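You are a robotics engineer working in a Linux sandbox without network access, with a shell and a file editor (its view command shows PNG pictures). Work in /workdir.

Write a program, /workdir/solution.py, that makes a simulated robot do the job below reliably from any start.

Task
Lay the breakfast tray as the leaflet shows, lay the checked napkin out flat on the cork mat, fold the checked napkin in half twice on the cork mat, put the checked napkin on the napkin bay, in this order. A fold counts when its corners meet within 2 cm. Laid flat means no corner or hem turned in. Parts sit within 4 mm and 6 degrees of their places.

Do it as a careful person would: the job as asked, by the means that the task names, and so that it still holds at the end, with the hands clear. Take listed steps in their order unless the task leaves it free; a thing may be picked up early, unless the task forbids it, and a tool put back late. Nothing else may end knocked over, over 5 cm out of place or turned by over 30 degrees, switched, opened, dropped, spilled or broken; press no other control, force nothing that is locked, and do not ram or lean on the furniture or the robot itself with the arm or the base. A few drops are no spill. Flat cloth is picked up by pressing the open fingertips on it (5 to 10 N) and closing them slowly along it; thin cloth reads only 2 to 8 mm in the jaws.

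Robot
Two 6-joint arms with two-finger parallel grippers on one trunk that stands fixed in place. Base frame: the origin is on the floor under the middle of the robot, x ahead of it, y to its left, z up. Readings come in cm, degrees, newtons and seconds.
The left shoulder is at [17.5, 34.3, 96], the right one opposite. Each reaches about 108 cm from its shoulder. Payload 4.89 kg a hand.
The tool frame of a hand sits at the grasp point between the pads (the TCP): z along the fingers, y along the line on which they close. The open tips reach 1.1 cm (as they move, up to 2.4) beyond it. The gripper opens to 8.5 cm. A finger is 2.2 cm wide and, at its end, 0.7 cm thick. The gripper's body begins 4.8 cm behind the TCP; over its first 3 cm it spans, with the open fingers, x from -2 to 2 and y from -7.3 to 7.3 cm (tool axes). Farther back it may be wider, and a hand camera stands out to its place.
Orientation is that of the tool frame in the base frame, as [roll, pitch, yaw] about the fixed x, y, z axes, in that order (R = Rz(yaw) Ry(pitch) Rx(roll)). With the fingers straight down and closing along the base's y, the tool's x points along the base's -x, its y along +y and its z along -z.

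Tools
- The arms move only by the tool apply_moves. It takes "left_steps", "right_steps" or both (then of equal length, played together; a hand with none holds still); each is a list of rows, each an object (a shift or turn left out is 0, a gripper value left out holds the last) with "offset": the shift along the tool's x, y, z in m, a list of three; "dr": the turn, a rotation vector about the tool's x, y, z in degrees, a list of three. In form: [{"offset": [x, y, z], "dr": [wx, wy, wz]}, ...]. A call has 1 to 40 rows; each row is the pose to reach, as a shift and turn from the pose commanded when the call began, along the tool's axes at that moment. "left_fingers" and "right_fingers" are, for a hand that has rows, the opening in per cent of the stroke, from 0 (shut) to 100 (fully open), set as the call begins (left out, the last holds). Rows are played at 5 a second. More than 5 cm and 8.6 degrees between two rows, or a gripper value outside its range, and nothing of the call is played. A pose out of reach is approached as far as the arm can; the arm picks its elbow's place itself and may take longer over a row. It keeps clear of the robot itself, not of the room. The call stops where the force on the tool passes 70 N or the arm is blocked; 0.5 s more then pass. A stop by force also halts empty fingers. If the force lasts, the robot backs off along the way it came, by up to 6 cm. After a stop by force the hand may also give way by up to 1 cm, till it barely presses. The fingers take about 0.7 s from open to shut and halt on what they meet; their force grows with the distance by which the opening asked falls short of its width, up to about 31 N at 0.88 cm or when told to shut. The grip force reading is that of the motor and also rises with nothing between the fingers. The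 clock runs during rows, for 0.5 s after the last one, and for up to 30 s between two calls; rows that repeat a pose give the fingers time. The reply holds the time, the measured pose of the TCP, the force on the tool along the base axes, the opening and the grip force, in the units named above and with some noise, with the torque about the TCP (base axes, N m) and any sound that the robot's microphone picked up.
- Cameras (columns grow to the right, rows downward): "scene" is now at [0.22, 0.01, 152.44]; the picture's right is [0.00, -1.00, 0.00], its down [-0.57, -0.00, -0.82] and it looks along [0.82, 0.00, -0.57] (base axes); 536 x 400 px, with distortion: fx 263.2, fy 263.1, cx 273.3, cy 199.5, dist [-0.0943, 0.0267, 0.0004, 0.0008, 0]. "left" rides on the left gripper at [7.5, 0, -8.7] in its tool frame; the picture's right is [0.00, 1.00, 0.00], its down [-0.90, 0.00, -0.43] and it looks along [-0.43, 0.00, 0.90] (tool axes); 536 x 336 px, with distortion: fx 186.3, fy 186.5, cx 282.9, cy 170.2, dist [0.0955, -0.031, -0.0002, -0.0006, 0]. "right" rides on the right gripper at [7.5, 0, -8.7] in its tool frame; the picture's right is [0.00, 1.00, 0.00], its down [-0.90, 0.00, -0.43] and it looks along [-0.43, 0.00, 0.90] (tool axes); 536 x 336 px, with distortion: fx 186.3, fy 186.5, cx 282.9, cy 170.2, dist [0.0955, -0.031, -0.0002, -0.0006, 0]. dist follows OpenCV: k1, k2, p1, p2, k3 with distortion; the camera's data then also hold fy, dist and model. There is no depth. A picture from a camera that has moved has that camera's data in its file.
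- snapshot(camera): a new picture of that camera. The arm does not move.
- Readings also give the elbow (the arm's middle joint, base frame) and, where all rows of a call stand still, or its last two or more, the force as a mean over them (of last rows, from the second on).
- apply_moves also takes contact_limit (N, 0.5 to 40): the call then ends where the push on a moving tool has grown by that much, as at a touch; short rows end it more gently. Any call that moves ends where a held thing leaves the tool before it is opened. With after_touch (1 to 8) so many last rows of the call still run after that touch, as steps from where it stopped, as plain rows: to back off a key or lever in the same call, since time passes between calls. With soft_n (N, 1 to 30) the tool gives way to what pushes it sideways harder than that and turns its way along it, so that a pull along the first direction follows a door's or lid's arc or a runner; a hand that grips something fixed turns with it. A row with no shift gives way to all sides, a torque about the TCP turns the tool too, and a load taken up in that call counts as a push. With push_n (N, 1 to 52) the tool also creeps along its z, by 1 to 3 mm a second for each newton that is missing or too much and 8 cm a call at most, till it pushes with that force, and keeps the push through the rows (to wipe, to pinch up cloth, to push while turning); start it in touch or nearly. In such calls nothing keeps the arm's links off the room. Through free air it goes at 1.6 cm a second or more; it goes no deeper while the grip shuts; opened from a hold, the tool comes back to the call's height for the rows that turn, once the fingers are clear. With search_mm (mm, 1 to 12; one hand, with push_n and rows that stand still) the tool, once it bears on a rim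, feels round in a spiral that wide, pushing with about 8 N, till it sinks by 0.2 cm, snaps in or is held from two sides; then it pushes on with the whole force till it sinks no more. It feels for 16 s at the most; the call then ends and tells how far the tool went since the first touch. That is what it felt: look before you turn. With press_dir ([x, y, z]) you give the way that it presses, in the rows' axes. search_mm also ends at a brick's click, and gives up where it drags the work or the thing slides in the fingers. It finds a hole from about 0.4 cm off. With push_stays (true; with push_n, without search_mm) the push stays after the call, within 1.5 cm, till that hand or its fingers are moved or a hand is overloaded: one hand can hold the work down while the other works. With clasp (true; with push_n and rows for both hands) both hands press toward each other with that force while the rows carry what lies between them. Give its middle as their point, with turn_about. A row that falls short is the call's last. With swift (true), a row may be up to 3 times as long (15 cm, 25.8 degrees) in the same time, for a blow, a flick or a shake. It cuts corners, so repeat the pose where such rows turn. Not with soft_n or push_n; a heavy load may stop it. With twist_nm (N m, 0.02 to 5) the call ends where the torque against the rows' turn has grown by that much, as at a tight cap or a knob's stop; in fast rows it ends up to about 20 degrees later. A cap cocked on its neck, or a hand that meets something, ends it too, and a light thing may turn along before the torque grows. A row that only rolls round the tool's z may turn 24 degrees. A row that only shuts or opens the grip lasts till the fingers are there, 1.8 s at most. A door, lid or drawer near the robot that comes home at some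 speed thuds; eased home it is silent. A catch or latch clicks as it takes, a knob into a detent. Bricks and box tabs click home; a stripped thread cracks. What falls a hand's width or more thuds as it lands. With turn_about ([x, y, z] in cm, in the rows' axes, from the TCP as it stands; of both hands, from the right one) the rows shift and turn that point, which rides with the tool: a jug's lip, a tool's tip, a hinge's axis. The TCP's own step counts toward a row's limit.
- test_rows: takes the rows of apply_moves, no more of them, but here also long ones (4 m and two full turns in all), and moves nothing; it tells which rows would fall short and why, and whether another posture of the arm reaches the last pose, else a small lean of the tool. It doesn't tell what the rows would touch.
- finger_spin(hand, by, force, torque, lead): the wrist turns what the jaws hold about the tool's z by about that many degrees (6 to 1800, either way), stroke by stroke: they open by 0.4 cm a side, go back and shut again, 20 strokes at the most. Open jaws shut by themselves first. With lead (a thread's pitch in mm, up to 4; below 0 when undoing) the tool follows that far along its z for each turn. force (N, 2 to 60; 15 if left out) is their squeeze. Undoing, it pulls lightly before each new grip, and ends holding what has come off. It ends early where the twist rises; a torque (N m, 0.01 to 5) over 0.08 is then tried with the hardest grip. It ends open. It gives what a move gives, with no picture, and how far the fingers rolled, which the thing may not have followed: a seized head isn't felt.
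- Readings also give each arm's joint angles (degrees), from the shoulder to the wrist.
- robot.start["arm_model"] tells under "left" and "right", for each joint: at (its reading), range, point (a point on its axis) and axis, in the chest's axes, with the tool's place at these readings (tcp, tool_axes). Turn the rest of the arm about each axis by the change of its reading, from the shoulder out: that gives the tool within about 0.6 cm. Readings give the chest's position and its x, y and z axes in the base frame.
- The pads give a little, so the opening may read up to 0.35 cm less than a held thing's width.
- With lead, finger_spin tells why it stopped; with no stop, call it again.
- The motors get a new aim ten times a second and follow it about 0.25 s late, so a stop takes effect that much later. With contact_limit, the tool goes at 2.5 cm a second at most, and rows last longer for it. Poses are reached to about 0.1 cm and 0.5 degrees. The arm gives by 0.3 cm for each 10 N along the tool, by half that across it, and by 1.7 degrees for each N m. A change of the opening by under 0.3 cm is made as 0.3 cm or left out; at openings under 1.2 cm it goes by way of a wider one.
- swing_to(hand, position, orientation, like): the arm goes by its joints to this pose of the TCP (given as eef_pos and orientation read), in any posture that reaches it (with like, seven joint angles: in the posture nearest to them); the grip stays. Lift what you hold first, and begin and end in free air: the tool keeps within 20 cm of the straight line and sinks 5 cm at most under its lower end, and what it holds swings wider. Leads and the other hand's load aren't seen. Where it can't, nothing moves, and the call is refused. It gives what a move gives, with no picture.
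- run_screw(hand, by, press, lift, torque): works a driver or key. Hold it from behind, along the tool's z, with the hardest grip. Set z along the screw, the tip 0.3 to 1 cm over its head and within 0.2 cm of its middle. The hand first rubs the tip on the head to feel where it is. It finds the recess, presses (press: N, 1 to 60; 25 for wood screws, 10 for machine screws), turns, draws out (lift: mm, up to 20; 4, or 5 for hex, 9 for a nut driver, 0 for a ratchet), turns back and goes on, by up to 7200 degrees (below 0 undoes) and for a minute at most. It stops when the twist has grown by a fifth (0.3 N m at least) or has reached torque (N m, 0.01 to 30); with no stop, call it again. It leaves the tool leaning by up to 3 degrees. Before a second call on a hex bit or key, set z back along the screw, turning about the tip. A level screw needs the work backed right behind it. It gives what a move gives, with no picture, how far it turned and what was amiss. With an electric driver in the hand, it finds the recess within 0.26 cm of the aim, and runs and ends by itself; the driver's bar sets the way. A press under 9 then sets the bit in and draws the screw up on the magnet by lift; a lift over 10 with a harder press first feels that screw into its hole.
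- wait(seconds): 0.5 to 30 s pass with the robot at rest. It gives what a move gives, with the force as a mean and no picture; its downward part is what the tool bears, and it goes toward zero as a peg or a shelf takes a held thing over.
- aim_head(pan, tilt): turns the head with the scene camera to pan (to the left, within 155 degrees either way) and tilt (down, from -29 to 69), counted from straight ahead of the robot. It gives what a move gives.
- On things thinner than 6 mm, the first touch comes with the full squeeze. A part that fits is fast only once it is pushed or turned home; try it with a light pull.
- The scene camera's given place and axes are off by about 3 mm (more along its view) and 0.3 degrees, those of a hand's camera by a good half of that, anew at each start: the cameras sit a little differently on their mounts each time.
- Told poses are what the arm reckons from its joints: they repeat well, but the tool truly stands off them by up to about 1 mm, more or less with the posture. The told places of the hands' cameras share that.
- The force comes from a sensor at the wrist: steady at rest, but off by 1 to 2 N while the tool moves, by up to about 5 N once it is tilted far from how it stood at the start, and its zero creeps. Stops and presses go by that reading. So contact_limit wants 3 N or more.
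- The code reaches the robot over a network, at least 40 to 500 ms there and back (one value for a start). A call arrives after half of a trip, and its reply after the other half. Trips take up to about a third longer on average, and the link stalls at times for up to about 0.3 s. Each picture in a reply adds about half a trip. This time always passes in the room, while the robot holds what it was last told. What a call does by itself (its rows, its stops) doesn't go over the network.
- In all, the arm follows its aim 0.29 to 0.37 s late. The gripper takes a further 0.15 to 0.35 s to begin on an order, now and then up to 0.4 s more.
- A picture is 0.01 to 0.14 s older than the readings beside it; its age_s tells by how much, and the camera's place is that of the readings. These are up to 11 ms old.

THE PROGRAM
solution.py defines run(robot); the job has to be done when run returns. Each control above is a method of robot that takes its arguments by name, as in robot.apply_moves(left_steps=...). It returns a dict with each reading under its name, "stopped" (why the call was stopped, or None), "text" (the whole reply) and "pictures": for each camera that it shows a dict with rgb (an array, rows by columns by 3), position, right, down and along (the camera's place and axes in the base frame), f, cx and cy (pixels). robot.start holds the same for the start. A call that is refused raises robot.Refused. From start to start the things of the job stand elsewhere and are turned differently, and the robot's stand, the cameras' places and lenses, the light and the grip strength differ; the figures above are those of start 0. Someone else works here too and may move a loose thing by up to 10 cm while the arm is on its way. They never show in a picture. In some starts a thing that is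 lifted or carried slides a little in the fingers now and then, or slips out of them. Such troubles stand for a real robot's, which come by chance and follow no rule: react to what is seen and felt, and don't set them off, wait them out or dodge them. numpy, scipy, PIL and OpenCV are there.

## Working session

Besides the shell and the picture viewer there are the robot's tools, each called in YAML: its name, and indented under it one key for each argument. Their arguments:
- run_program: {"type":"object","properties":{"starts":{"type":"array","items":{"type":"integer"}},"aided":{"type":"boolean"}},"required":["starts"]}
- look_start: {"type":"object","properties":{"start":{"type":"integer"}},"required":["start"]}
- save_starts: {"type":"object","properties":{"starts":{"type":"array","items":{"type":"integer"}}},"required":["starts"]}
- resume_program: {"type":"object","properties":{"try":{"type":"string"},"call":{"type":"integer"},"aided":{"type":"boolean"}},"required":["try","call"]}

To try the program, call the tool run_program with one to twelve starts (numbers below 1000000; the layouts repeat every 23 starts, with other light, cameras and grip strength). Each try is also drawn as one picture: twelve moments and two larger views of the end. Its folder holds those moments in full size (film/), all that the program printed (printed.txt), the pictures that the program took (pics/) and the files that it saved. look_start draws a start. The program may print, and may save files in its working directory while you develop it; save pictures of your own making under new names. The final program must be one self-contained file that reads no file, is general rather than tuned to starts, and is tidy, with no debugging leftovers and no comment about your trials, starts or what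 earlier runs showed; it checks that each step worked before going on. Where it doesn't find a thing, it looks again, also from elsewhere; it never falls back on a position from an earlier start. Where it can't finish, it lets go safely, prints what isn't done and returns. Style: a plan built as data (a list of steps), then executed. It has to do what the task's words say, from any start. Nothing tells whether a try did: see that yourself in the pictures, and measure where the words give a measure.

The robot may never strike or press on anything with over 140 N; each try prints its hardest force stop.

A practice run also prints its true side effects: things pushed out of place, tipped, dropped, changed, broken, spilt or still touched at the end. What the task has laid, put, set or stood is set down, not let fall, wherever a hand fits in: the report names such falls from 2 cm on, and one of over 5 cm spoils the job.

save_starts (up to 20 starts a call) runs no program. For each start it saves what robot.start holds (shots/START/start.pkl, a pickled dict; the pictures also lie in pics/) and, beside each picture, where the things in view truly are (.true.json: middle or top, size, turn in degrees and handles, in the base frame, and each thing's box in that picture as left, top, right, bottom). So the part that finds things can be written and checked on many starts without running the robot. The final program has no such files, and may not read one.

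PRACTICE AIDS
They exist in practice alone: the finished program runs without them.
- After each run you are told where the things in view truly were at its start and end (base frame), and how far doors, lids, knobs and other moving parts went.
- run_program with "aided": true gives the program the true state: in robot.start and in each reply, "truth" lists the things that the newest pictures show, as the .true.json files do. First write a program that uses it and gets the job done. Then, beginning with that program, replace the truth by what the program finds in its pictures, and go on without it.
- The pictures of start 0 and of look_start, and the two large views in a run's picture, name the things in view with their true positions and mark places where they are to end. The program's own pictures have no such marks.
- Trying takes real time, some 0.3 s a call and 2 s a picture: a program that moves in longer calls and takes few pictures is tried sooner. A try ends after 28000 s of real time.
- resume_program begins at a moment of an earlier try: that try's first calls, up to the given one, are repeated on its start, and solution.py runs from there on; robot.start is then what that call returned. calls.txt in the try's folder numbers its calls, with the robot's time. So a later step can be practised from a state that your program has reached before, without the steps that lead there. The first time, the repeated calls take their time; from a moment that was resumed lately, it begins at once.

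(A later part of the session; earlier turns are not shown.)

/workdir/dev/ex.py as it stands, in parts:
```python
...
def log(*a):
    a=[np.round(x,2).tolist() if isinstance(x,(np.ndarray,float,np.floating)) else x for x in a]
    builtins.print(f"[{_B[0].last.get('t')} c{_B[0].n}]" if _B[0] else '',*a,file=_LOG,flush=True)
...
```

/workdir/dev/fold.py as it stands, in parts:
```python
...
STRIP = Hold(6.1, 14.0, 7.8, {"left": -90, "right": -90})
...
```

View /workdir/tmp/a.png

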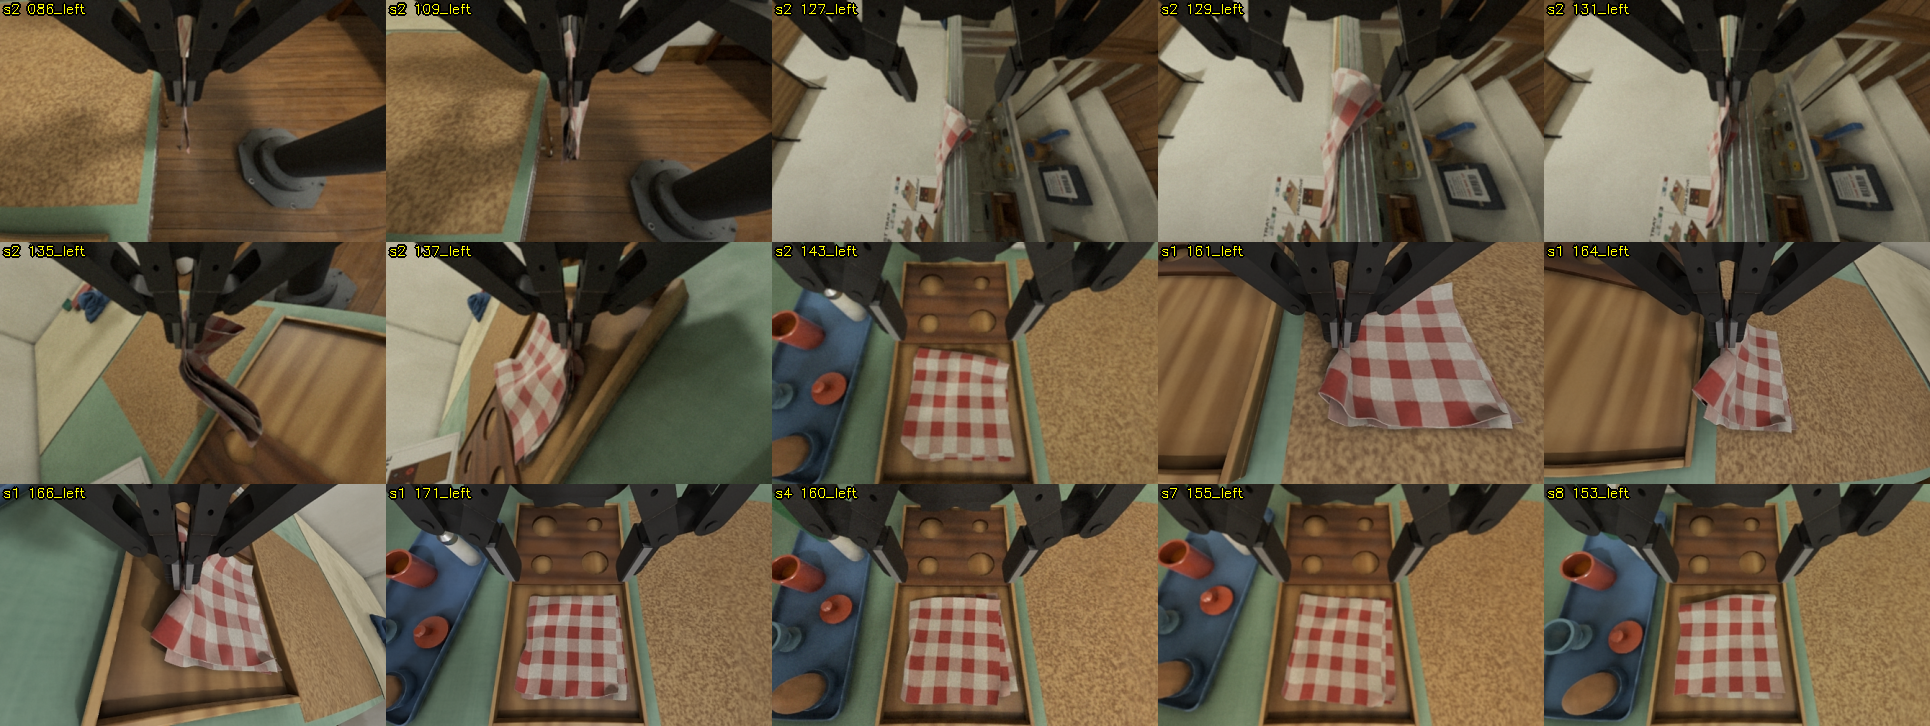

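```bash
cd /workdir/dev
cat > rel2.py <<'EOF'
import sys,re,json,numpy as np
for s in sys.argv[4:]:
    on=False; print('==',s)
    for l in open(f'/workdir/runs/{sys.argv[1]}_start{s}/log.txt'):
        if re.search(sys.argv[2],l): on=True
        m=re.match(r'\[\S+ c(\d+)\] ('+sys.argv[3]+')',l)
        if not(on and m): continue
        c=np.array(json.loads(re.findall(r'\[\[.*\]\]',l)[-1])); f=lambda v:','.join(f'{x:.1f}' for x in v)
        d=c[:,None]-c[None]; print(f' c{m.group(1)} {m.group(2):8} {np.linalg.norm(d[...,:2],axis=-1).max():.1f}/{np.linalg.norm(d,axis=-1).max():.1f} '+' | '.join(f(x) for x in c-np.r_[c.mean(0)[:2],c[:,2].min()]), '@',f(c.mean(0)))
EOF
python3 rel2.py 041 TURNED 'TURNED|shut|taken|at rim|in bay|END' 1 4 7 13; python3 rel2.py 041 SLID 'SLID|around|taken|hung|in bay|END' 2 8; grep -h STRIP ../runs/041_start{2,7,5,13,18}/log.txt | cut -c1-90
```

```text
== 1
 c125 TURNED   1.4/1.8 -0.3,-0.1,0.3 | 0.2,-0.9,0.6 | -0.3,0.4,0.0 | 0.5,0.5,1.6 @ 69.1,-8.7,74.7
 c129 shut     2.0/2.2 -0.3,-0.2,0.3 | 0.1,-1.0,0.6 | -0.3,0.3,0.0 | 0.6,0.9,1.6 @ 69.1,-7.4,74.7
 c131 taken    2.1/2.3 -0.4,-0.2,0.3 | 0.1,-1.0,0.6 | -0.4,0.3,0.0 | 0.6,1.0,1.6 @ 69.2,-7.4,74.7
 c133 at rim   2.1/2.3 -0.4,-0.2,0.3 | -0.0,-1.0,0.6 | -0.3,0.3,0.0 | 0.8,0.9,1.6 @ 68.8,0.5,74.7
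 c135 in bay   2.4/2.5 -0.4,-0.3,0.4 | -0.1,-0.9,0.7 | -0.6,0.2,0.0 | 1.0,1.2,1.6 @ 69.2,14.8,75.4
 c140 END      2.2/2.3 -0.3,-0.3,0.4 | -0.0,-1.0,0.7 | -0.5,0.1,0.0 | 0.9,1.0,1.5 @ 69.1,14.7,75.3
== 4
 c115 TURNED   1.5/1.8 0.4,-0.8,0.2 | -0.1,-0.2,0.0 | 0.0,0.5,1.3 | -0.3,0.4,0.0 @ 69.1,-8.3,74.5
 c119 shut     1.8/2.1 0.3,-1.0,0.3 | -0.1,-0.0,0.0 | 0.0,0.8,1.3 | -0.4,0.3,0.0 @ 69.2,-7.2,74.5
 c121 taken    1.8/2.1 0.4,-1.0,0.3 | -0.1,0.1,0.0 | 0.0,0.8,1.3 | -0.3,0.2,0.0 @ 69.1,-7.2,74.5
 c123 at rim   1.8/2.0 0.3,-1.1,0.4 | -0.1,0.0,0.0 | 0.0,0.7,1.3 | -0.3,0.3,0.0 @ 68.7,0.2,74.5
 c125 in bay   3.7/3.7 0.7,-1.3,0.6 | 0.1,-0.2,0.2 | -0.9,2.0,1.3 | 0.1,-0.3,0.0 @ 69.4,14.7,75.1
 c130 END      3.7/3.7 0.7,-1.3,0.6 | 0.1,-0.3,0.2 | -0.9,2.0,1.3 | 0.1,-0.4,0.0 @ 69.4,14.7,75.1
== 7
 c111 TURNED   1.8/1.9 -0.4,0.2,0.1 | 0.8,-1.0,0.7 | -0.4,0.3,0.0 | 0.2,0.3,0.3 @ 69.3,-13.1,74.4
 c115 shut     1.7/1.8 -0.5,0.2,0.0 | 0.8,-1.0,0.7 | -0.3,0.2,0.0 | 0.0,0.6,0.2 @ 69.2,-11.4,74.3
 c117 taken    1.8/2.0 -0.5,0.4,0.0 | 0.7,-1.0,0.8 | -0.3,-0.0,0.0 | 0.0,0.7,0.2 @ 68.7,-10.7,74.3
 c119 at rim   1.8/2.1 -0.5,0.4,0.0 | 0.7,-1.0,0.9 | -0.3,-0.0,0.0 | 0.1,0.7,0.2 @ 68.4,-3.6,74.4
 c121 in bay   2.1/2.2 -0.4,0.6,0.0 | 0.6,-0.9,1.0 | -0.2,-0.8,0.0 | 0.2,1.2,0.3 @ 68.4,10.8,75.0
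 c126 END      2.1/2.2 -0.4,0.6,0.0 | 0.6,-0.9,1.0 | -0.2,-0.9,0.0 | 0.2,1.2,0.3 @ 68.4,10.8,75.0
== 13
 c175 TURNED   2.4/2.4 1.0,-1.1,0.4 | -0.7,0.4,0.0 | -0.7,0.6,0.5 | 0.4,-0.1,0.2 @ 69.3,1.8,74.4
 c179 shut     2.2/2.2 0.9,-1.0,0.4 | -0.6,0.6,0.0 | -0.6,0.5,0.5 | 0.3,-0.0,0.2 @ 69.1,2.9,74.4
 c181 taken    2.1/2.2 0.9,-1.0,0.4 | -0.6,0.5,0.0 | -0.6,0.5,0.5 | 0.3,-0.1,0.3 @ 69.1,3.2,74.4
 c183 at rim   2.2/2.2 0.8,-1.1,0.4 | -0.6,0.5,0.0 | -0.6,0.6,0.5 | 0.3,-0.1,0.2 @ 69.2,10.6,74.4
 c185 in bay   3.0/3.0 0.9,-1.3,0.6 | -0.6,0.3,0.0 | -0.6,1.3,0.5 | 0.2,-0.2,0.3 @ 69.5,25.4,75.0
 c190 END      2.9/2.9 1.0,-1.2,0.6 | -0.5,0.3,0.0 | -0.7,1.2,0.5 | 0.2,-0.2,0.3 @ 69.5,25.3,75.0
== 2
 c99 SLID     1.7/1.7 0.3,-0.6,0.8 | -0.4,-0.5,0.4 | 0.5,0.9,0.0 | -0.3,0.3,1.0 @ 59.5,3.3,71.0
 c103 around   1.7/1.7 0.3,-0.6,0.8 | -0.4,-0.5,0.4 | 0.5,0.9,0.0 | -0.3,0.3,1.0 @ 59.5,3.3,71.0
 c105 taken    2.2/2.2 0.0,-0.3,0.1 | -0.6,-0.3,0.2 | 1.4,0.3,0.0 | -0.8,0.4,0.2 @ 60.7,3.2,74.0
 c108 hung     1.2/2.5 -0.2,-0.2,1.5 | -0.4,0.1,2.0 | 0.5,-0.5,0.0 | 0.1,0.6,2.2 @ 83.2,16.4,94.1
 c110 in bay   1.7/2.4 -0.2,-0.2,1.3 | -0.5,0.2,1.7 | 0.7,-0.7,0.0 | 0.0,0.8,1.8 @ 72.0,32.4,76.2
 c115 END      3.0/3.1 -0.5,0.5,0.2 | -0.2,0.2,0.4 | 0.8,-1.7,0.0 | -0.2,1.1,0.7 @ 71.0,33.5,75.0
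== 8
 c106 SLID     1.6/1.9 -0.2,-0.4,0.0 | 0.4,0.2,0.3 | -0.9,0.0,1.4 | 0.7,0.1,0.3 @ 58.9,-1.8,71.5
 c110 around   1.7/2.0 -0.2,-0.4,0.0 | 0.4,0.2,0.3 | -0.9,0.0,1.4 | 0.8,0.1,0.3 @ 58.9,-1.8,71.5
 c112 taken    3.6/3.7 0.2,-0.4,0.3 | -0.1,-0.1,0.3 | -1.8,0.1,0.6 | 1.8,0.2,0.0 @ 59.2,-1.8,74.2
 c115 hung     1.5/3.4 -0.2,-0.3,1.5 | -0.1,0.0,1.8 | -0.4,0.6,3.1 | 0.7,-0.4,0.0 @ 82.9,11.9,95.4
 c117 in bay   2.1/3.5 -0.1,-0.3,1.4 | -0.1,0.0,1.6 | -0.7,0.8,2.8 | 0.9,-0.5,0.0 @ 71.3,28.2,77.2
 c122 END      2.3/2.6 -0.4,0.6,0.1 | -0.0,0.1,0.0 | -0.6,0.4,1.6 | 1.1,-1.2,0.4 @ 70.4,29.2,75.4
[150.9 c75] STRIP 500 89.9 [31.6 15.7 31.9 15.7] [ 0.1  0.3  0.4 -0. ] [-13.1  -1. ]:  [[6
[180.5 c84] STRIP 495 89.9 [31.4 15.7 31.6 15.4] [ 0.2  0.2  0.6 -0.1] [-12.7   3.9]:  [[6
[207.0 c89] STRIP 502 90.4 [31.4 16.  31.8 15.7] [ 0.3  0.4  0.6 -0.2] [-12.9  -1.2]:  [[6
    self.fold(STRIP, view.on_line(quad.middle, way, 12), way, self.y)
[330.6 c148] STRIP 502 89.4 [31.7 15.7 31.7 15.7] [-0.1  0.2  0.5  0.2] [-12.8  -3.8]:  [[
[179.5 c82] STRIP 490 90.2 [31.2 15.  31.5 16. ] [-0.5  0.3  0.8 -0.1] [-12.8  -3.8]:  [[6
    self.fold(STRIP, view.on_line(quad.middle, way, 12), way, self.y)
```

```bash
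cd /workdir; ls dev; wc -l dev/*.py
```

```text
base.py
cloth.py
cloth_old.py
e1.py
e10.py
e11.py
e12.py
e13.py
e14.py
e15.py
e16.py
e17.py
e18.py
e19.py
e2.py
e20.py
e21.py
e22.py
e23.py
e24.py
e25.py
e26.py
e27.py
e28.py
e3.py
e4.py
e5.py
e6.py
e7.py
e8.py
e9.py
ex.py
fold.py
fold_old.py
fold_old2.py
fold_old3.py
kin.py
lg.sh
mk.sh
pk.py
rel.py
rel2.py
see.py
setup.py
sheet.py
sm.sh
t1.py
t10.py
t2.py
t3.py
t4.py
t5.py
t6.py
t7.py
t8.py
t9.py
table.py
tray.py
ut.py
viewrun.py
vis.py
zoom.py
   280 dev/base.py
   313 dev/cloth.py
   232 dev/cloth_old.py
    23 dev/e1.py
    34 dev/e10.py
    38 dev/e11.py
    30 dev/e12.py
    25 dev/e13.py
    12 dev/e14.py
    15 dev/e15.py
    14 dev/e16.py
    32 dev/e17.py
    43 dev/e18.py
    30 dev/e19.py
    25 dev/e2.py
    50 dev/e20.py
    49 dev/e21.py
    52 dev/e22.py
    14 dev/e23.py
    15 dev/e24.py
    23 dev/e25.py
    12 dev/e26.py
     6 dev/e27.py
    23 dev/e28.py
    27 dev/e3.py
    24 dev/e4.py
     8 dev/e5.py
    32 dev/e6.py
    52 dev/e7.py
    36 dev/e8.py
    41 dev/e9.py
    40 dev/ex.py
   156 dev/fold.py
   117 dev/fold_old.py
   100 dev/fold_old2.py
   117 dev/fold_old3.py
    19 dev/kin.py
    11 dev/pk.py
    16 dev/rel.py
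     9 dev/rel2.py
   143 dev/see.py
    14 dev/setup.py
    18 dev/sheet.py
    14 dev/t1.py
    14 dev/t10.py
     9 dev/t2.py
    20 dev/t3.py
    25 dev/t4.py
    19 dev/t5.py
     5 dev/t6.py
    27 dev/t7.py
    11 dev/t8.py
    11 dev/t9.py
    18 dev/table.py
   190 dev/tray.py
    57 dev/ut.py
    10 dev/viewrun.py
   194 dev/vis.py
    15 dev/zoom.py
  3009 total
```

```bash
cd /workdir/dev; cat base.py; cat fold.py
```

```text
from dataclasses import dataclass
from functools import cached_property

import numpy as np
import cv2
from scipy import ndimage, optimize
from scipy.spatial.transform import Rotation as Rot

# Lengths are in cm, angles in degrees, places in the base frame.
HANDS = ("left", "right")
SIDE = {"left": 1.0, "right": -1.0}
UP = np.array([0.0, 0.0, 1.0])
ARM_BASE, ARM_OFFSET, WRIST_LINK, HAND_LINK, ARM_REACH = np.array([6.0, 42.0, 96.0]), 13.4, 10.0, 24.2, 80.3
STROKE, CAMERA = 8.5, np.array([7.5, 0.0, -8.7])
FINGERS_DOWN = np.diag([-1.0, 1.0, -1.0])


class Trouble(Exception):
    """A step did not work."""


# ---------------------------------------------------------------- geometry

def unit(deg):
    return np.stack([np.cos(np.radians(deg)), np.sin(np.radians(deg))], -1)


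def heading(v):
    return float(np.degrees(np.arctan2(v[1], v[0])))


def wrap(angle, about=0.0, period=360.0):
    return (angle - about + period / 2) % period - period / 2 + about


def length(v):
    return np.linalg.norm(v, axis=-1)


def ramp(v, lo, hi):
    return np.clip((v - lo) / (hi - lo), 0, 1)


def circle(radius, z=0.0, count=48):
    return np.c_[radius * unit(np.arange(count) * 360 / count), np.full(count, z)]


def grid(half, step):
    """Level offsets that fill a rectangle."""
    x, y = (np.arange(-h, h + 1e-6, step) for h in np.broadcast_to(half, 2))
    return np.stack(np.meshgrid(x, y, [0.0], indexing="ij"), -1)[:, :, 0]


def pose(place, yaw=0.0, lean=(0.0, 0.0)):
    """A pose is [x, y, z, yaw, lean x, lean y]: fingers down, turned by yaw, then tipped toward lean."""
    return np.r_[place, yaw, lean].astype(float)


def axes(q):
    return (Rot.from_rotvec([q[5], -q[4], 0], degrees=True) * Rot.from_euler("z", q[3], degrees=True)).as_matrix() @ FINGERS_DOWN


def moved(q, by):
    return q + np.r_[by, np.zeros(6 - len(by))]


def radial(hand, p):
    """Heading from an arm's base to a point."""
    return heading([p[0] - ARM_BASE[0], p[1] - SIDE[hand] * ARM_BASE[1]])


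def reaches(hand, q, limit=ARM_REACH):
    z = axes(q)[:, 2]
    wrist = q[:3] - HAND_LINK * z - ARM_BASE * [1, SIDE[hand], 1]
    pan = heading(wrist) + SIDE[hand] * np.degrees(np.arcsin(min(1.0, ARM_OFFSET / length(wrist[:2]))))
    across = np.r_[unit(pan + 90), 0]
    link = np.cross(z, across)
    wrist = wrist - WRIST_LINK * link / length(link)
    return length(wrist - across * (wrist @ across)) < limit and abs(q[3] - pan) < 165


def leaning(hand, place, yaw, level_tips=False, most=70):
    """The most upright pose that the arm reaches there, or None; level_tips keeps both tips at one height."""
    way = radial(hand, place)
    if level_tips:
        way = wrap(yaw, way, 180)
    poses = (pose(place, yaw, tilt * unit(way)) for tilt in np.arange(0, most + 1, 2.0))
    return next((q for q in poses if reaches(hand, q)), None)


def tip_reach(gap):
    """How far the fingertips stand out beyond the TCP."""
    return 2.4 - 1.3 * (gap / STROKE) ** 2.5


def hand_points(q, gap):
    """Points on the faces of the fingers, the gripper's body and its camera that can meet something below."""
    g, tip = gap / 2, tip_reach(gap)
    finger = [(1.1, g, tip), (1.1, g + 0.8, tip), (1.1, g + 1.4, tip - 1.8), (1.3, g + 1.7, tip - 3.2),
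              (1.9, g + 2.8, tip - 4.2), (2.0, 4.8 + 0.6 * g, -4.8), (3.6, 2.0, -5.2)]
    points = [(sx * x, sy * y, z) for x, y, z in finger for sx in (-1, 0, 1) for sy in (-1, 1)]
    points += [(x, y, z) for x, z in ((5.5, -7.3), (8.0, -7.3), (10.0, -8.5), (10.0, -12.0)) for y in (-2.6, 0, 2.6)]
    return q[:3] + np.array(points) @ axes(q).T


def clearance(points, things):
    """The least distance from the points to upright cylinders, each given as (foot, radius, height)."""
    return min([np.maximum(length(points[:, :2] - foot[:2]) - radius, points[:, 2] - foot[2] - height).min()
                for foot, radius, height in things], default=np.inf)


# ---------------------------------------------------------------- cameras

class Picture:
    def __init__(self, data, hands=()):
        self.rgb = np.ascontiguousarray(data["rgb"], np.uint8)
        self.pos = np.array(data["position"], float)
        u, _, vt = np.linalg.svd(np.array([data["right"], data["down"], data["along"]], float))
        self.R = u @ vt
        self.K = np.array([[data["f"], 0, data["cx"]], [0, data.get("fy", data["f"]), data["cy"]], [0, 0, 1.0]])
        self.dist = np.array(data.get("dist", np.zeros(5)), float)
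        self.free = np.zeros(self.rgb.shape[:2], np.uint8)
        self.free[2:-2, 2:-2] = 1
        for q, gap in hands:
            self.blank_hand(q[:3], axes(q), gap)

    def project(self, points):
        c = (np.asarray(points, float) - self.pos) @ self.R.T
        x, y = (c[..., k] / np.maximum(c[..., 2], 1e-3) for k in (0, 1))
        r2 = x * x + y * y
        k1, k2, p1, p2, k3 = self.dist
        gain = 1 + r2 * (k1 + r2 * (k2 + r2 * k3))
        u = x * gain + 2 * p1 * x * y + p2 * (r2 + 2 * x * x)
        v = y * gain + p1 * (r2 + 2 * y * y) + 2 * p2 * x * y
        pixels = np.stack([u * self.K[0, 0] + self.K[0, 2], v * self.K[1, 1] + self.K[1, 2]], -1)
        pixels[r2 > 3.0] = -1e3
        return pixels

    def sample(self, layer, pixels, nearest=False):
        """A layer's values at pixels of any shape; 0 outside the picture."""
        flat = pixels.reshape(-1, 2).astype(np.float32)
        flat = np.pad(flat, ((0, -len(flat) % 1000), (0, 0))).reshape(-1, 1000, 2)
        values = cv2.remap(layer, flat, None, cv2.INTER_NEAREST if nearest else cv2.INTER_LINEAR)
        return values.reshape(-1, *layer.shape[2:])[:pixels[..., 0].size].reshape(*pixels.shape[:-1], *layer.shape[2:])

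    def shows(self, pixels):
        return self.sample(self.free, pixels, True) > 0

    @cached_property
    def log(self):
        return cv2.GaussianBlur(np.log(self.rgb.astype(np.float32) + 8), (0, 0), 0.6)

    @cached_property
    def tint(self):
        """Redness, yellowness and brightness, each counted from those of the green table top."""
        tint = np.dstack([self.log[..., 0] - self.log[..., 1], self.log[..., 1] - self.log[..., 2], self.log.mean(-1)])
        table = (tint[..., 0] < -0.03) & (tint[..., 1] > 0.06) & (tint[..., 2] > 3.9) & (self.free > 0)
        return tint - (np.median(tint[table], 0) if table.sum() > 300 else np.float32([-0.15, 0.22, 4.7]))

    def blank_hand(self, p, r, gap):
        """Marks the pixels that a gripper covers."""
        def block(*levels):
            return np.array([[s * x, y, z] for x, y0, y1, z in levels for s in (-1, 1) for y in (y0, y1)])
        g, tip = gap / 2, tip_reach(gap) + 0.2
        finger = [block((1.3, g - 0.2, g + 1.0, tip), (1.4, g - 0.2, g + 2.0, tip - 4.0)),
                  block((2.1, g + 0.2, g + 3.2, tip - 3.6), (2.1, 0.6, 5.0 + 0.6 * g, -6.5), (2.1, 0.6, 5.5, -9.0))]
        blocks = finger + [f * [1, -1, 1] for f in finger] + [block((3.6, -4.5, 4.5, -5.2), (4.0, -4.5, 4.5, -9.0))]
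        if length(self.pos - p - r @ CAMERA) > 1.5:
            blocks.append(block((7.5, -5, 5, -7.0), (7.5, -5, 5, -30.0)) + [2.5, 0, 0])
        mix = np.linspace(0, 1, 7)[:, None, None, None]
        for b in blocks:
            pixels = self.project(p + (b[:, None] * mix + b[None] * (1 - mix)).reshape(-1, 3) @ r.T)
            pixels = pixels[pixels[:, 0] > -999]
            if len(pixels) > 2:
                cv2.fillConvexPoly(self.free, cv2.convexHull(pixels.astype(np.int32)), 0)


# ---------------------------------------------------------------- motion

class Body:
    """The robot, moved by poses in the base frame."""

    def __init__(self, robot):
        self.robot, self.last = robot, dict(robot.start)
        self.yaw = {hand: 0.0 for hand in HANDS}
        self.mount_error = {hand: np.zeros(6) for hand in HANDS}

    def call(self, control, **args):
        try:
            self.last.update(getattr(self.robot, control)(**args))
        except self.robot.Refused as refusal:
            raise Trouble(f"{control} was refused: {refusal}") from None

    def at(self, hand):
        r = Rot.from_euler("xyz", self.last[hand + "_orientation"], degrees=True).as_matrix()
        lean = np.degrees(np.arccos(np.clip(-r[2, 2], -1, 1))) * unit(heading(r[:, 2]))
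        turn = axes(pose(np.zeros(3), 0, lean)).T @ r
        self.yaw[hand] = wrap(-heading(turn[:, 0]), self.yaw[hand])
        return pose(self.last[hand + "_eef_pos"], self.yaw[hand], lean)

    def gap(self, hand):
        return self.last[hand + "_finger_gap"]

    def force(self, hand):
        return np.array(self.last[hand + "_ft_force"], float)

    def snap(self, camera):
        self.call("snapshot", camera=camera)
        pic = Picture(self.last["pictures"][camera], [(self.at(h), self.gap(h)) for h in HANDS])
        if camera in HANDS:
            shift, turn = self.mount_error[camera].reshape(2, 3) @ axes(self.at(camera)).T
            pic.pos, pic.R = pic.pos + shift, Rot.from_rotvec(turn).apply(pic.R)
        return pic

    def play(self, rows, gaps=None, **options):
        """Plays up to 40 poses for each hand in rows."""
        for hand, poses in rows.items():
            q0 = self.at(hand)
            r0 = axes(q0)
            options[hand + "_steps"] = [
                {"offset": (r0.T @ (q[:3] - q0[:3]) / 100).tolist(),
                 "dr": Rot.from_matrix(r0.T @ axes(q)).as_rotvec(degrees=True).tolist()} for q in poses]
            if gaps and hand in gaps:
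                options[hand + "_fingers"] = float(np.clip(100 * gaps[hand] / STROKE, 0, 100))
            self.yaw[hand] = (q0[3] + poses[-1][3]) / 2
        self.call("apply_moves", **options)
        return self.last["stopped"]

    def go(self, ways, gaps=None, step=4.5, rest=0, **options):
        """Moves hands together through their lists of poses; returns why the move was stopped, or None."""
        ways = {h: np.atleast_2d(w) for h, w in ways.items()}
        rows = {h: [self.at(h)] for h in ways}
        for leg in range(max(len(w) for w in ways.values())):
            ends = {h: (rows[h][-1], w[min(leg, len(w) - 1)]) for h, w in ways.items()}
            n = int(np.ceil(max(max(length(b[:3] - a[:3]) / step, length(b[3:] - a[3:]) / 7.5, 1e-3)
                                for a, b in ends.values())))
            for h, (a, b) in ends.items():
                rows[h] += [a + (b - a) * k / n for k in range(1, n + 1)]
        rows = {h: r[1:] + r[-1:] * rest for h, r in rows.items()}
        for first in range(0, len(next(iter(rows.values()))), 38):
            part = {h: r[first:first + 38] for h, r in rows.items()}
            if self.play(part, gaps if first == 0 else None, **options):
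                return self.last["stopped"]
            if "push_n" not in options and any(length(self.at(h)[:3] - r[-1][:3]) > 0.9 for h, r in part.items()):
                return "the arm fell short"
        return None

    def move(self, ways, gaps=None, **options):
        """Like go, for moves that nothing should stop."""
        stop = self.go(ways, gaps, **options)
        if stop:
            raise Trouble(stop)

    def stay(self, hands, gap=None, rows=2, **options):
        gaps = None if gap is None else {h: gap for h in hands}
        return self.play({h: [self.at(h)] * rows for h in hands}, gaps, **options)

    def raise_to(self, hands, z):
        low = {h: moved(self.at(h), (z - self.at(h)[2]) * UP) for h in hands if self.at(h)[2] < z - 0.5}
        return self.go({h: within_reach(h, q) for h, q in low.items()}) if low else None


def within_reach(hand, q):
    """The pose, leaned further if the arm needs that."""
    way = unit(radial(hand, q))
    for extra in np.arange(0, 60, 2.0):
        if reaches(hand, q + np.r_[0, 0, 0, 0, extra * way]):
            return q + np.r_[0, 0, 0, 0, extra * way]
    raise Trouble(f"the {hand} arm does not reach {q[:3].round()}")


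def view_pose(hand, target, distance, yaw=None, least=-10):
    """A pose from which the hand's camera sees the target clear of the fingers, from as steeply as it can."""
    yaw = 0.7 * radial(hand, target) if yaw is None else yaw
    for tilt in np.arange(least, 50, 2.0):
        q = pose(target, yaw, tilt * unit(yaw))
        q[:3] -= distance * axes(pose(target, yaw, (tilt + 9.5) * unit(yaw)))[:, 2] + axes(q) @ CAMERA
        if reaches(hand, q):
            break
    return q


# ---------------------------------------------------------------- folding the napkin

TABLE_EDGE = -23.5      # from the mat's middle


@dataclass
class Hold:
    """How two hands hold the cloth along a line: half their distance, their lean toward each other, the pinch's width."""
    half: float
    splay: float
    gap: float
    yaws: dict

    def poses(self, centre, height, way, tilt=0.0):
        """The line runs across the heading way; the fingers lean that way by tilt, or more if the arms need it."""
        for lean in np.arange(tilt, 50, 2.0):
            poses = {h: tips_at(pose(np.zeros(3), way + self.yaws[h], lean * unit(way) - SIDE[h] * self.splay * unit(way + 90)),
                                centre + SIDE[h] * self.half * unit(way + 90), height) for h in HANDS}
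            if all(reaches(h, q, ARM_REACH - 0.3) for h, q in poses.items()):
                return poses
        raise Trouble(f"the arms do not reach the napkin at {centre.round()}, {height}")


SHEET = Hold(13.3, 0.0, 3.4, {"left": -90, "right": 90})
STRIP = Hold(6.1, 14.0, 7.8, {"left": -90, "right": -90})


class Folding(ClothWork):
    push = 7

    def take_line(self, hold, middle, way):
        """Pinches the cloth at two points of a line, and lifts it a little."""
        body = self.body
        body.raise_to(HANDS, TABLE_Z + 11)
        body.move({h: within_reach(h, moved(q, [-4, 10 * SIDE[h], 0])) for h, q in hold.poses(middle, 11, way).items()}, {h: STROKE for h in HANDS})
        body.move(hold.poses(middle, 6, way), rest=1)
        poses = hold.poses(middle, 0, way)
        for h, q in poses.items():
            spot = middle + SIDE[h] * (hold.half - 1) * unit(way + 90)
            shift = ClothView(body.snap(h), self.table.mat, spot, 12, 0.07).on_line(spot, way, 4) - spot
            log("line", spot, shift)
            poses[h] = moved(q, shift)
        self.pinch(poses, hold.gap, push=self.push if hold is STRIP else 7)
        self.check_grip()

    def fold(self, hold, middle, way, y):
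        """Lifts the cloth by its middle line, hangs it in front of the table, and draws it back on over the edge."""
        body = self.body
        self.take_line(hold, middle, way)
        hang, edge = (NAPKIN - hold.gap) / 2, np.array([self.table.mat[0] + TABLE_EDGE, y])
        front = edge - [3.5, 0]
        body.move(together([hold.poses(middle, z, way) for z in (3, 9)] + [
            hold.poses(middle + s * (front - middle), hang + z, way * (1 - s)) for s, z in ((0.1, 1), (0.4, 3), (0.7, 3), (1, 3))]), step=3)
        body.move(hold.poses(front, hang - 6, 0), step=3, rest=2)
        shots("hung")
        self.check_grip()
        body.move(together([hold.poses(edge + [s, 0], z, 0, tilt) for s, z, tilt in
                            ((2, hang - 7, -10), (9, 3, -25), (hang + 3.5, 1.0, -35))]), step=2, rest=1)
        rep("laid")
        body.stay(HANDS, 2.2, rows=4)
        body.go({h: within_reach(h, moved(body.at(h), [4, 0, 5.5])) for h in HANDS}, step=1.8)
        rep("let go")

    def fold_once(self):
        mat = self.table.mat
        view = self.survey()
        way = view.grain()
        self.fold(SHEET, view.on_line(view.on_line(view.middle, way, 12), way + 90, 12), way, np.clip(-8, mat[1] - 4, mat[1] + 4))

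    def fold_again(self):
        mat = self.table.mat
        view = self.survey()
        quad, way = view.quad(), view.grain() + 90
        rep(f"STRIP {view.area:.0f} {way:.1f} {quad.sides.round(1)} {quad.short.round(1)} {(quad.middle - mat).round(1)}", [])
        self.y = np.clip(0, mat[1] - 10, mat[1] + 10)
        self.fold(STRIP, view.on_line(quad.middle, way, 12), way, self.y)

    def see_square(self, near, tag, hand="left"):
        view = self.look(hand, near, 27, 0)
        quad, way = view.quad(), view.grain()
        rep(f"{tag} {misfit(self.body)} {view.area:.0f} {way:.1f} {quad.sides.round(1)} {quad.short.round(1)} {(quad.middle - self.table.mat).round(1)}", [])
        return quad, way

    def slide(self, start, end, turn):
        """Presses on the folded napkin with the open fingers and shifts and turns it as a whole."""
        body = self.body
        q = tips_at(pose(np.zeros(3), -turn / 2 - 20), start)
        self.alone("left", moved(q, 7 * UP), STROKE)
        body.move({"left": moved(q, -0.8 * UP)}, step=2, rest=1)
        body.stay(["left"], rows=4, push_n=5)
        body.move({"left": body.at("left") + np.r_[end - start, 0, turn, 0, 0]}, step=1.0, rest=1, push_n=5)
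        body.move({"left": moved(body.at("left"), 6 * UP)})

    def drag_to_bay(self, gap, inset):
        body, mat, bay = self.body, self.table.mat, self.table.tray + BAY
        quad, way = self.see_square(np.array([mat[0] - 12, self.y]), "SQUARE")
        start = np.array([bay[0], mat[1] + 11])
        self.slide(quad.middle, start, 90 - way)
        quad, way = self.see_square(start, "TURNED")
        spot, way = quad.tips[:2].mean(0) - inset * unit(way + 90), way - 90

        def hand(c, z, way=-90, tilt=0.0):
            return within_reach("left", tips_at(pose(np.zeros(3), way + 90, tilt * unit(way)), c, z))

        self.alone("left", hand(spot, 8, way), STROKE)
        self.pinch({"left": hand(spot, 0, way)}, gap)
        self.check_grip(["left"])
        shots("taken", ["left"])
        goal = bay + [0, NAPKIN / 4 - inset - gap / 4]
        rim = np.array([goal[0], self.table.tray[1] - TRAY_SIZE[1] / 2])
        body.move({"left": [hand(spot, 3, way, 5), hand(rim - [0, 2], 6, tilt=15)]}, step=1.5, rest=1)
        shots("at rim", ["left"])
        body.move({"left": [hand(rim + [0, 6], 5.5, tilt=25), hand(goal - [0, 4], 2.8, tilt=30), hand(goal, 1.7, tilt=30)]}, step=1.5, rest=1)
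        shots("in bay", ["left"])
        self.let_go(["left"], 2.0)
        self.look("left", bay, 24, 0)
        rep(f"END {misfit(body)} {(truth_corners(body).mean(0)[:2] - bay).round(1)}", [])
        spot = bay + [-3.5, NAPKIN / 4 - 3.2]
        body.move({"left": hand(spot, 6)}, {"left": 3.5}, rest=2)
        body.move({"left": hand(spot, 1.0)}, step=2, rest=1)
        body.stay(["left"], rows=4, push_n=5)
        body.go({"left": moved(body.at("left"), [0, -1.0, 0])}, {"left": 5.5}, step=0.3, rest=1, push_n=5)
        body.move({"left": moved(body.at("left"), 6 * UP)})
        self.look("left", bay, 24, 0)
        rep(f"IRONED {misfit(body)}", [])

    def carry_to_bay(self, over):
        body, mat, bay = self.body, self.table.mat, self.table.tray + BAY
        quad, way = self.see_square(np.array([mat[0] - 12, self.y]), "SQUARE")
        edge, half = np.array([mat[0] + TABLE_EDGE, min(3, mat[1] + 10)]), NAPKIN / 8 ** 0.5
        self.slide(quad.middle, edge + [half - over, 0], 45 - way)
        rep(f"SLID {misfit(body)}", [])

        def hand(c, z, way, tilt):
            q = pose(np.zeros(3), way - 90, tilt * unit(way))
            return moved(q, np.r_[c, TABLE_Z + z] - tip_reach(0) * axes(q)[:, 2])

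        body.move({"left": [hand(edge - [4, 0], 12, 0, 30), hand(edge - [9, 0], 5, 0, 85), hand(edge - [8, 0], -0.5, 0, 85)]}, {"left": 7.0}, rest=1)
        shots("before", ["left"])
        body.move({"left": hand(edge - [0.6, 0], 0, 0, 85)}, step=1.5, rest=1)
        shots("around", ["left"])
        body.stay(["left"], 0, rows=5)
        shots("taken", ["left"])
        hang = 2 * half - over
        body.move({"left": [hand(edge, 3, 0, 75), hand(edge + [5, 0], 12, 0, 40), hand(edge + [10, 2], hang + 4, -20, 30)]}, step=2.5)
        end = bay + (half - over) * unit(135)
        body.move({"left": hand(end + (hang + 2) * unit(-55), hang + 2.5, -50, 30)}, step=2.5, rest=3)
        shots("hung", ["left"])
        body.move({"left": [hand(end + 0.8 * hang * unit(-52), 0.75 * hang, -50, 30), hand(end + 0.35 * hang * unit(-45), 4.5, -45, 42),
                            hand(end, 2.2, -45, 45)]}, step=2, rest=1)
        shots("in bay", ["left"])
        self.let_go(["left"], 2.0)
        self.look("left", bay, 24, 0)
        rep(f"END {misfit(body)} {(truth_corners(body).mean(0)[:2] - bay).round(1)}", [])
```

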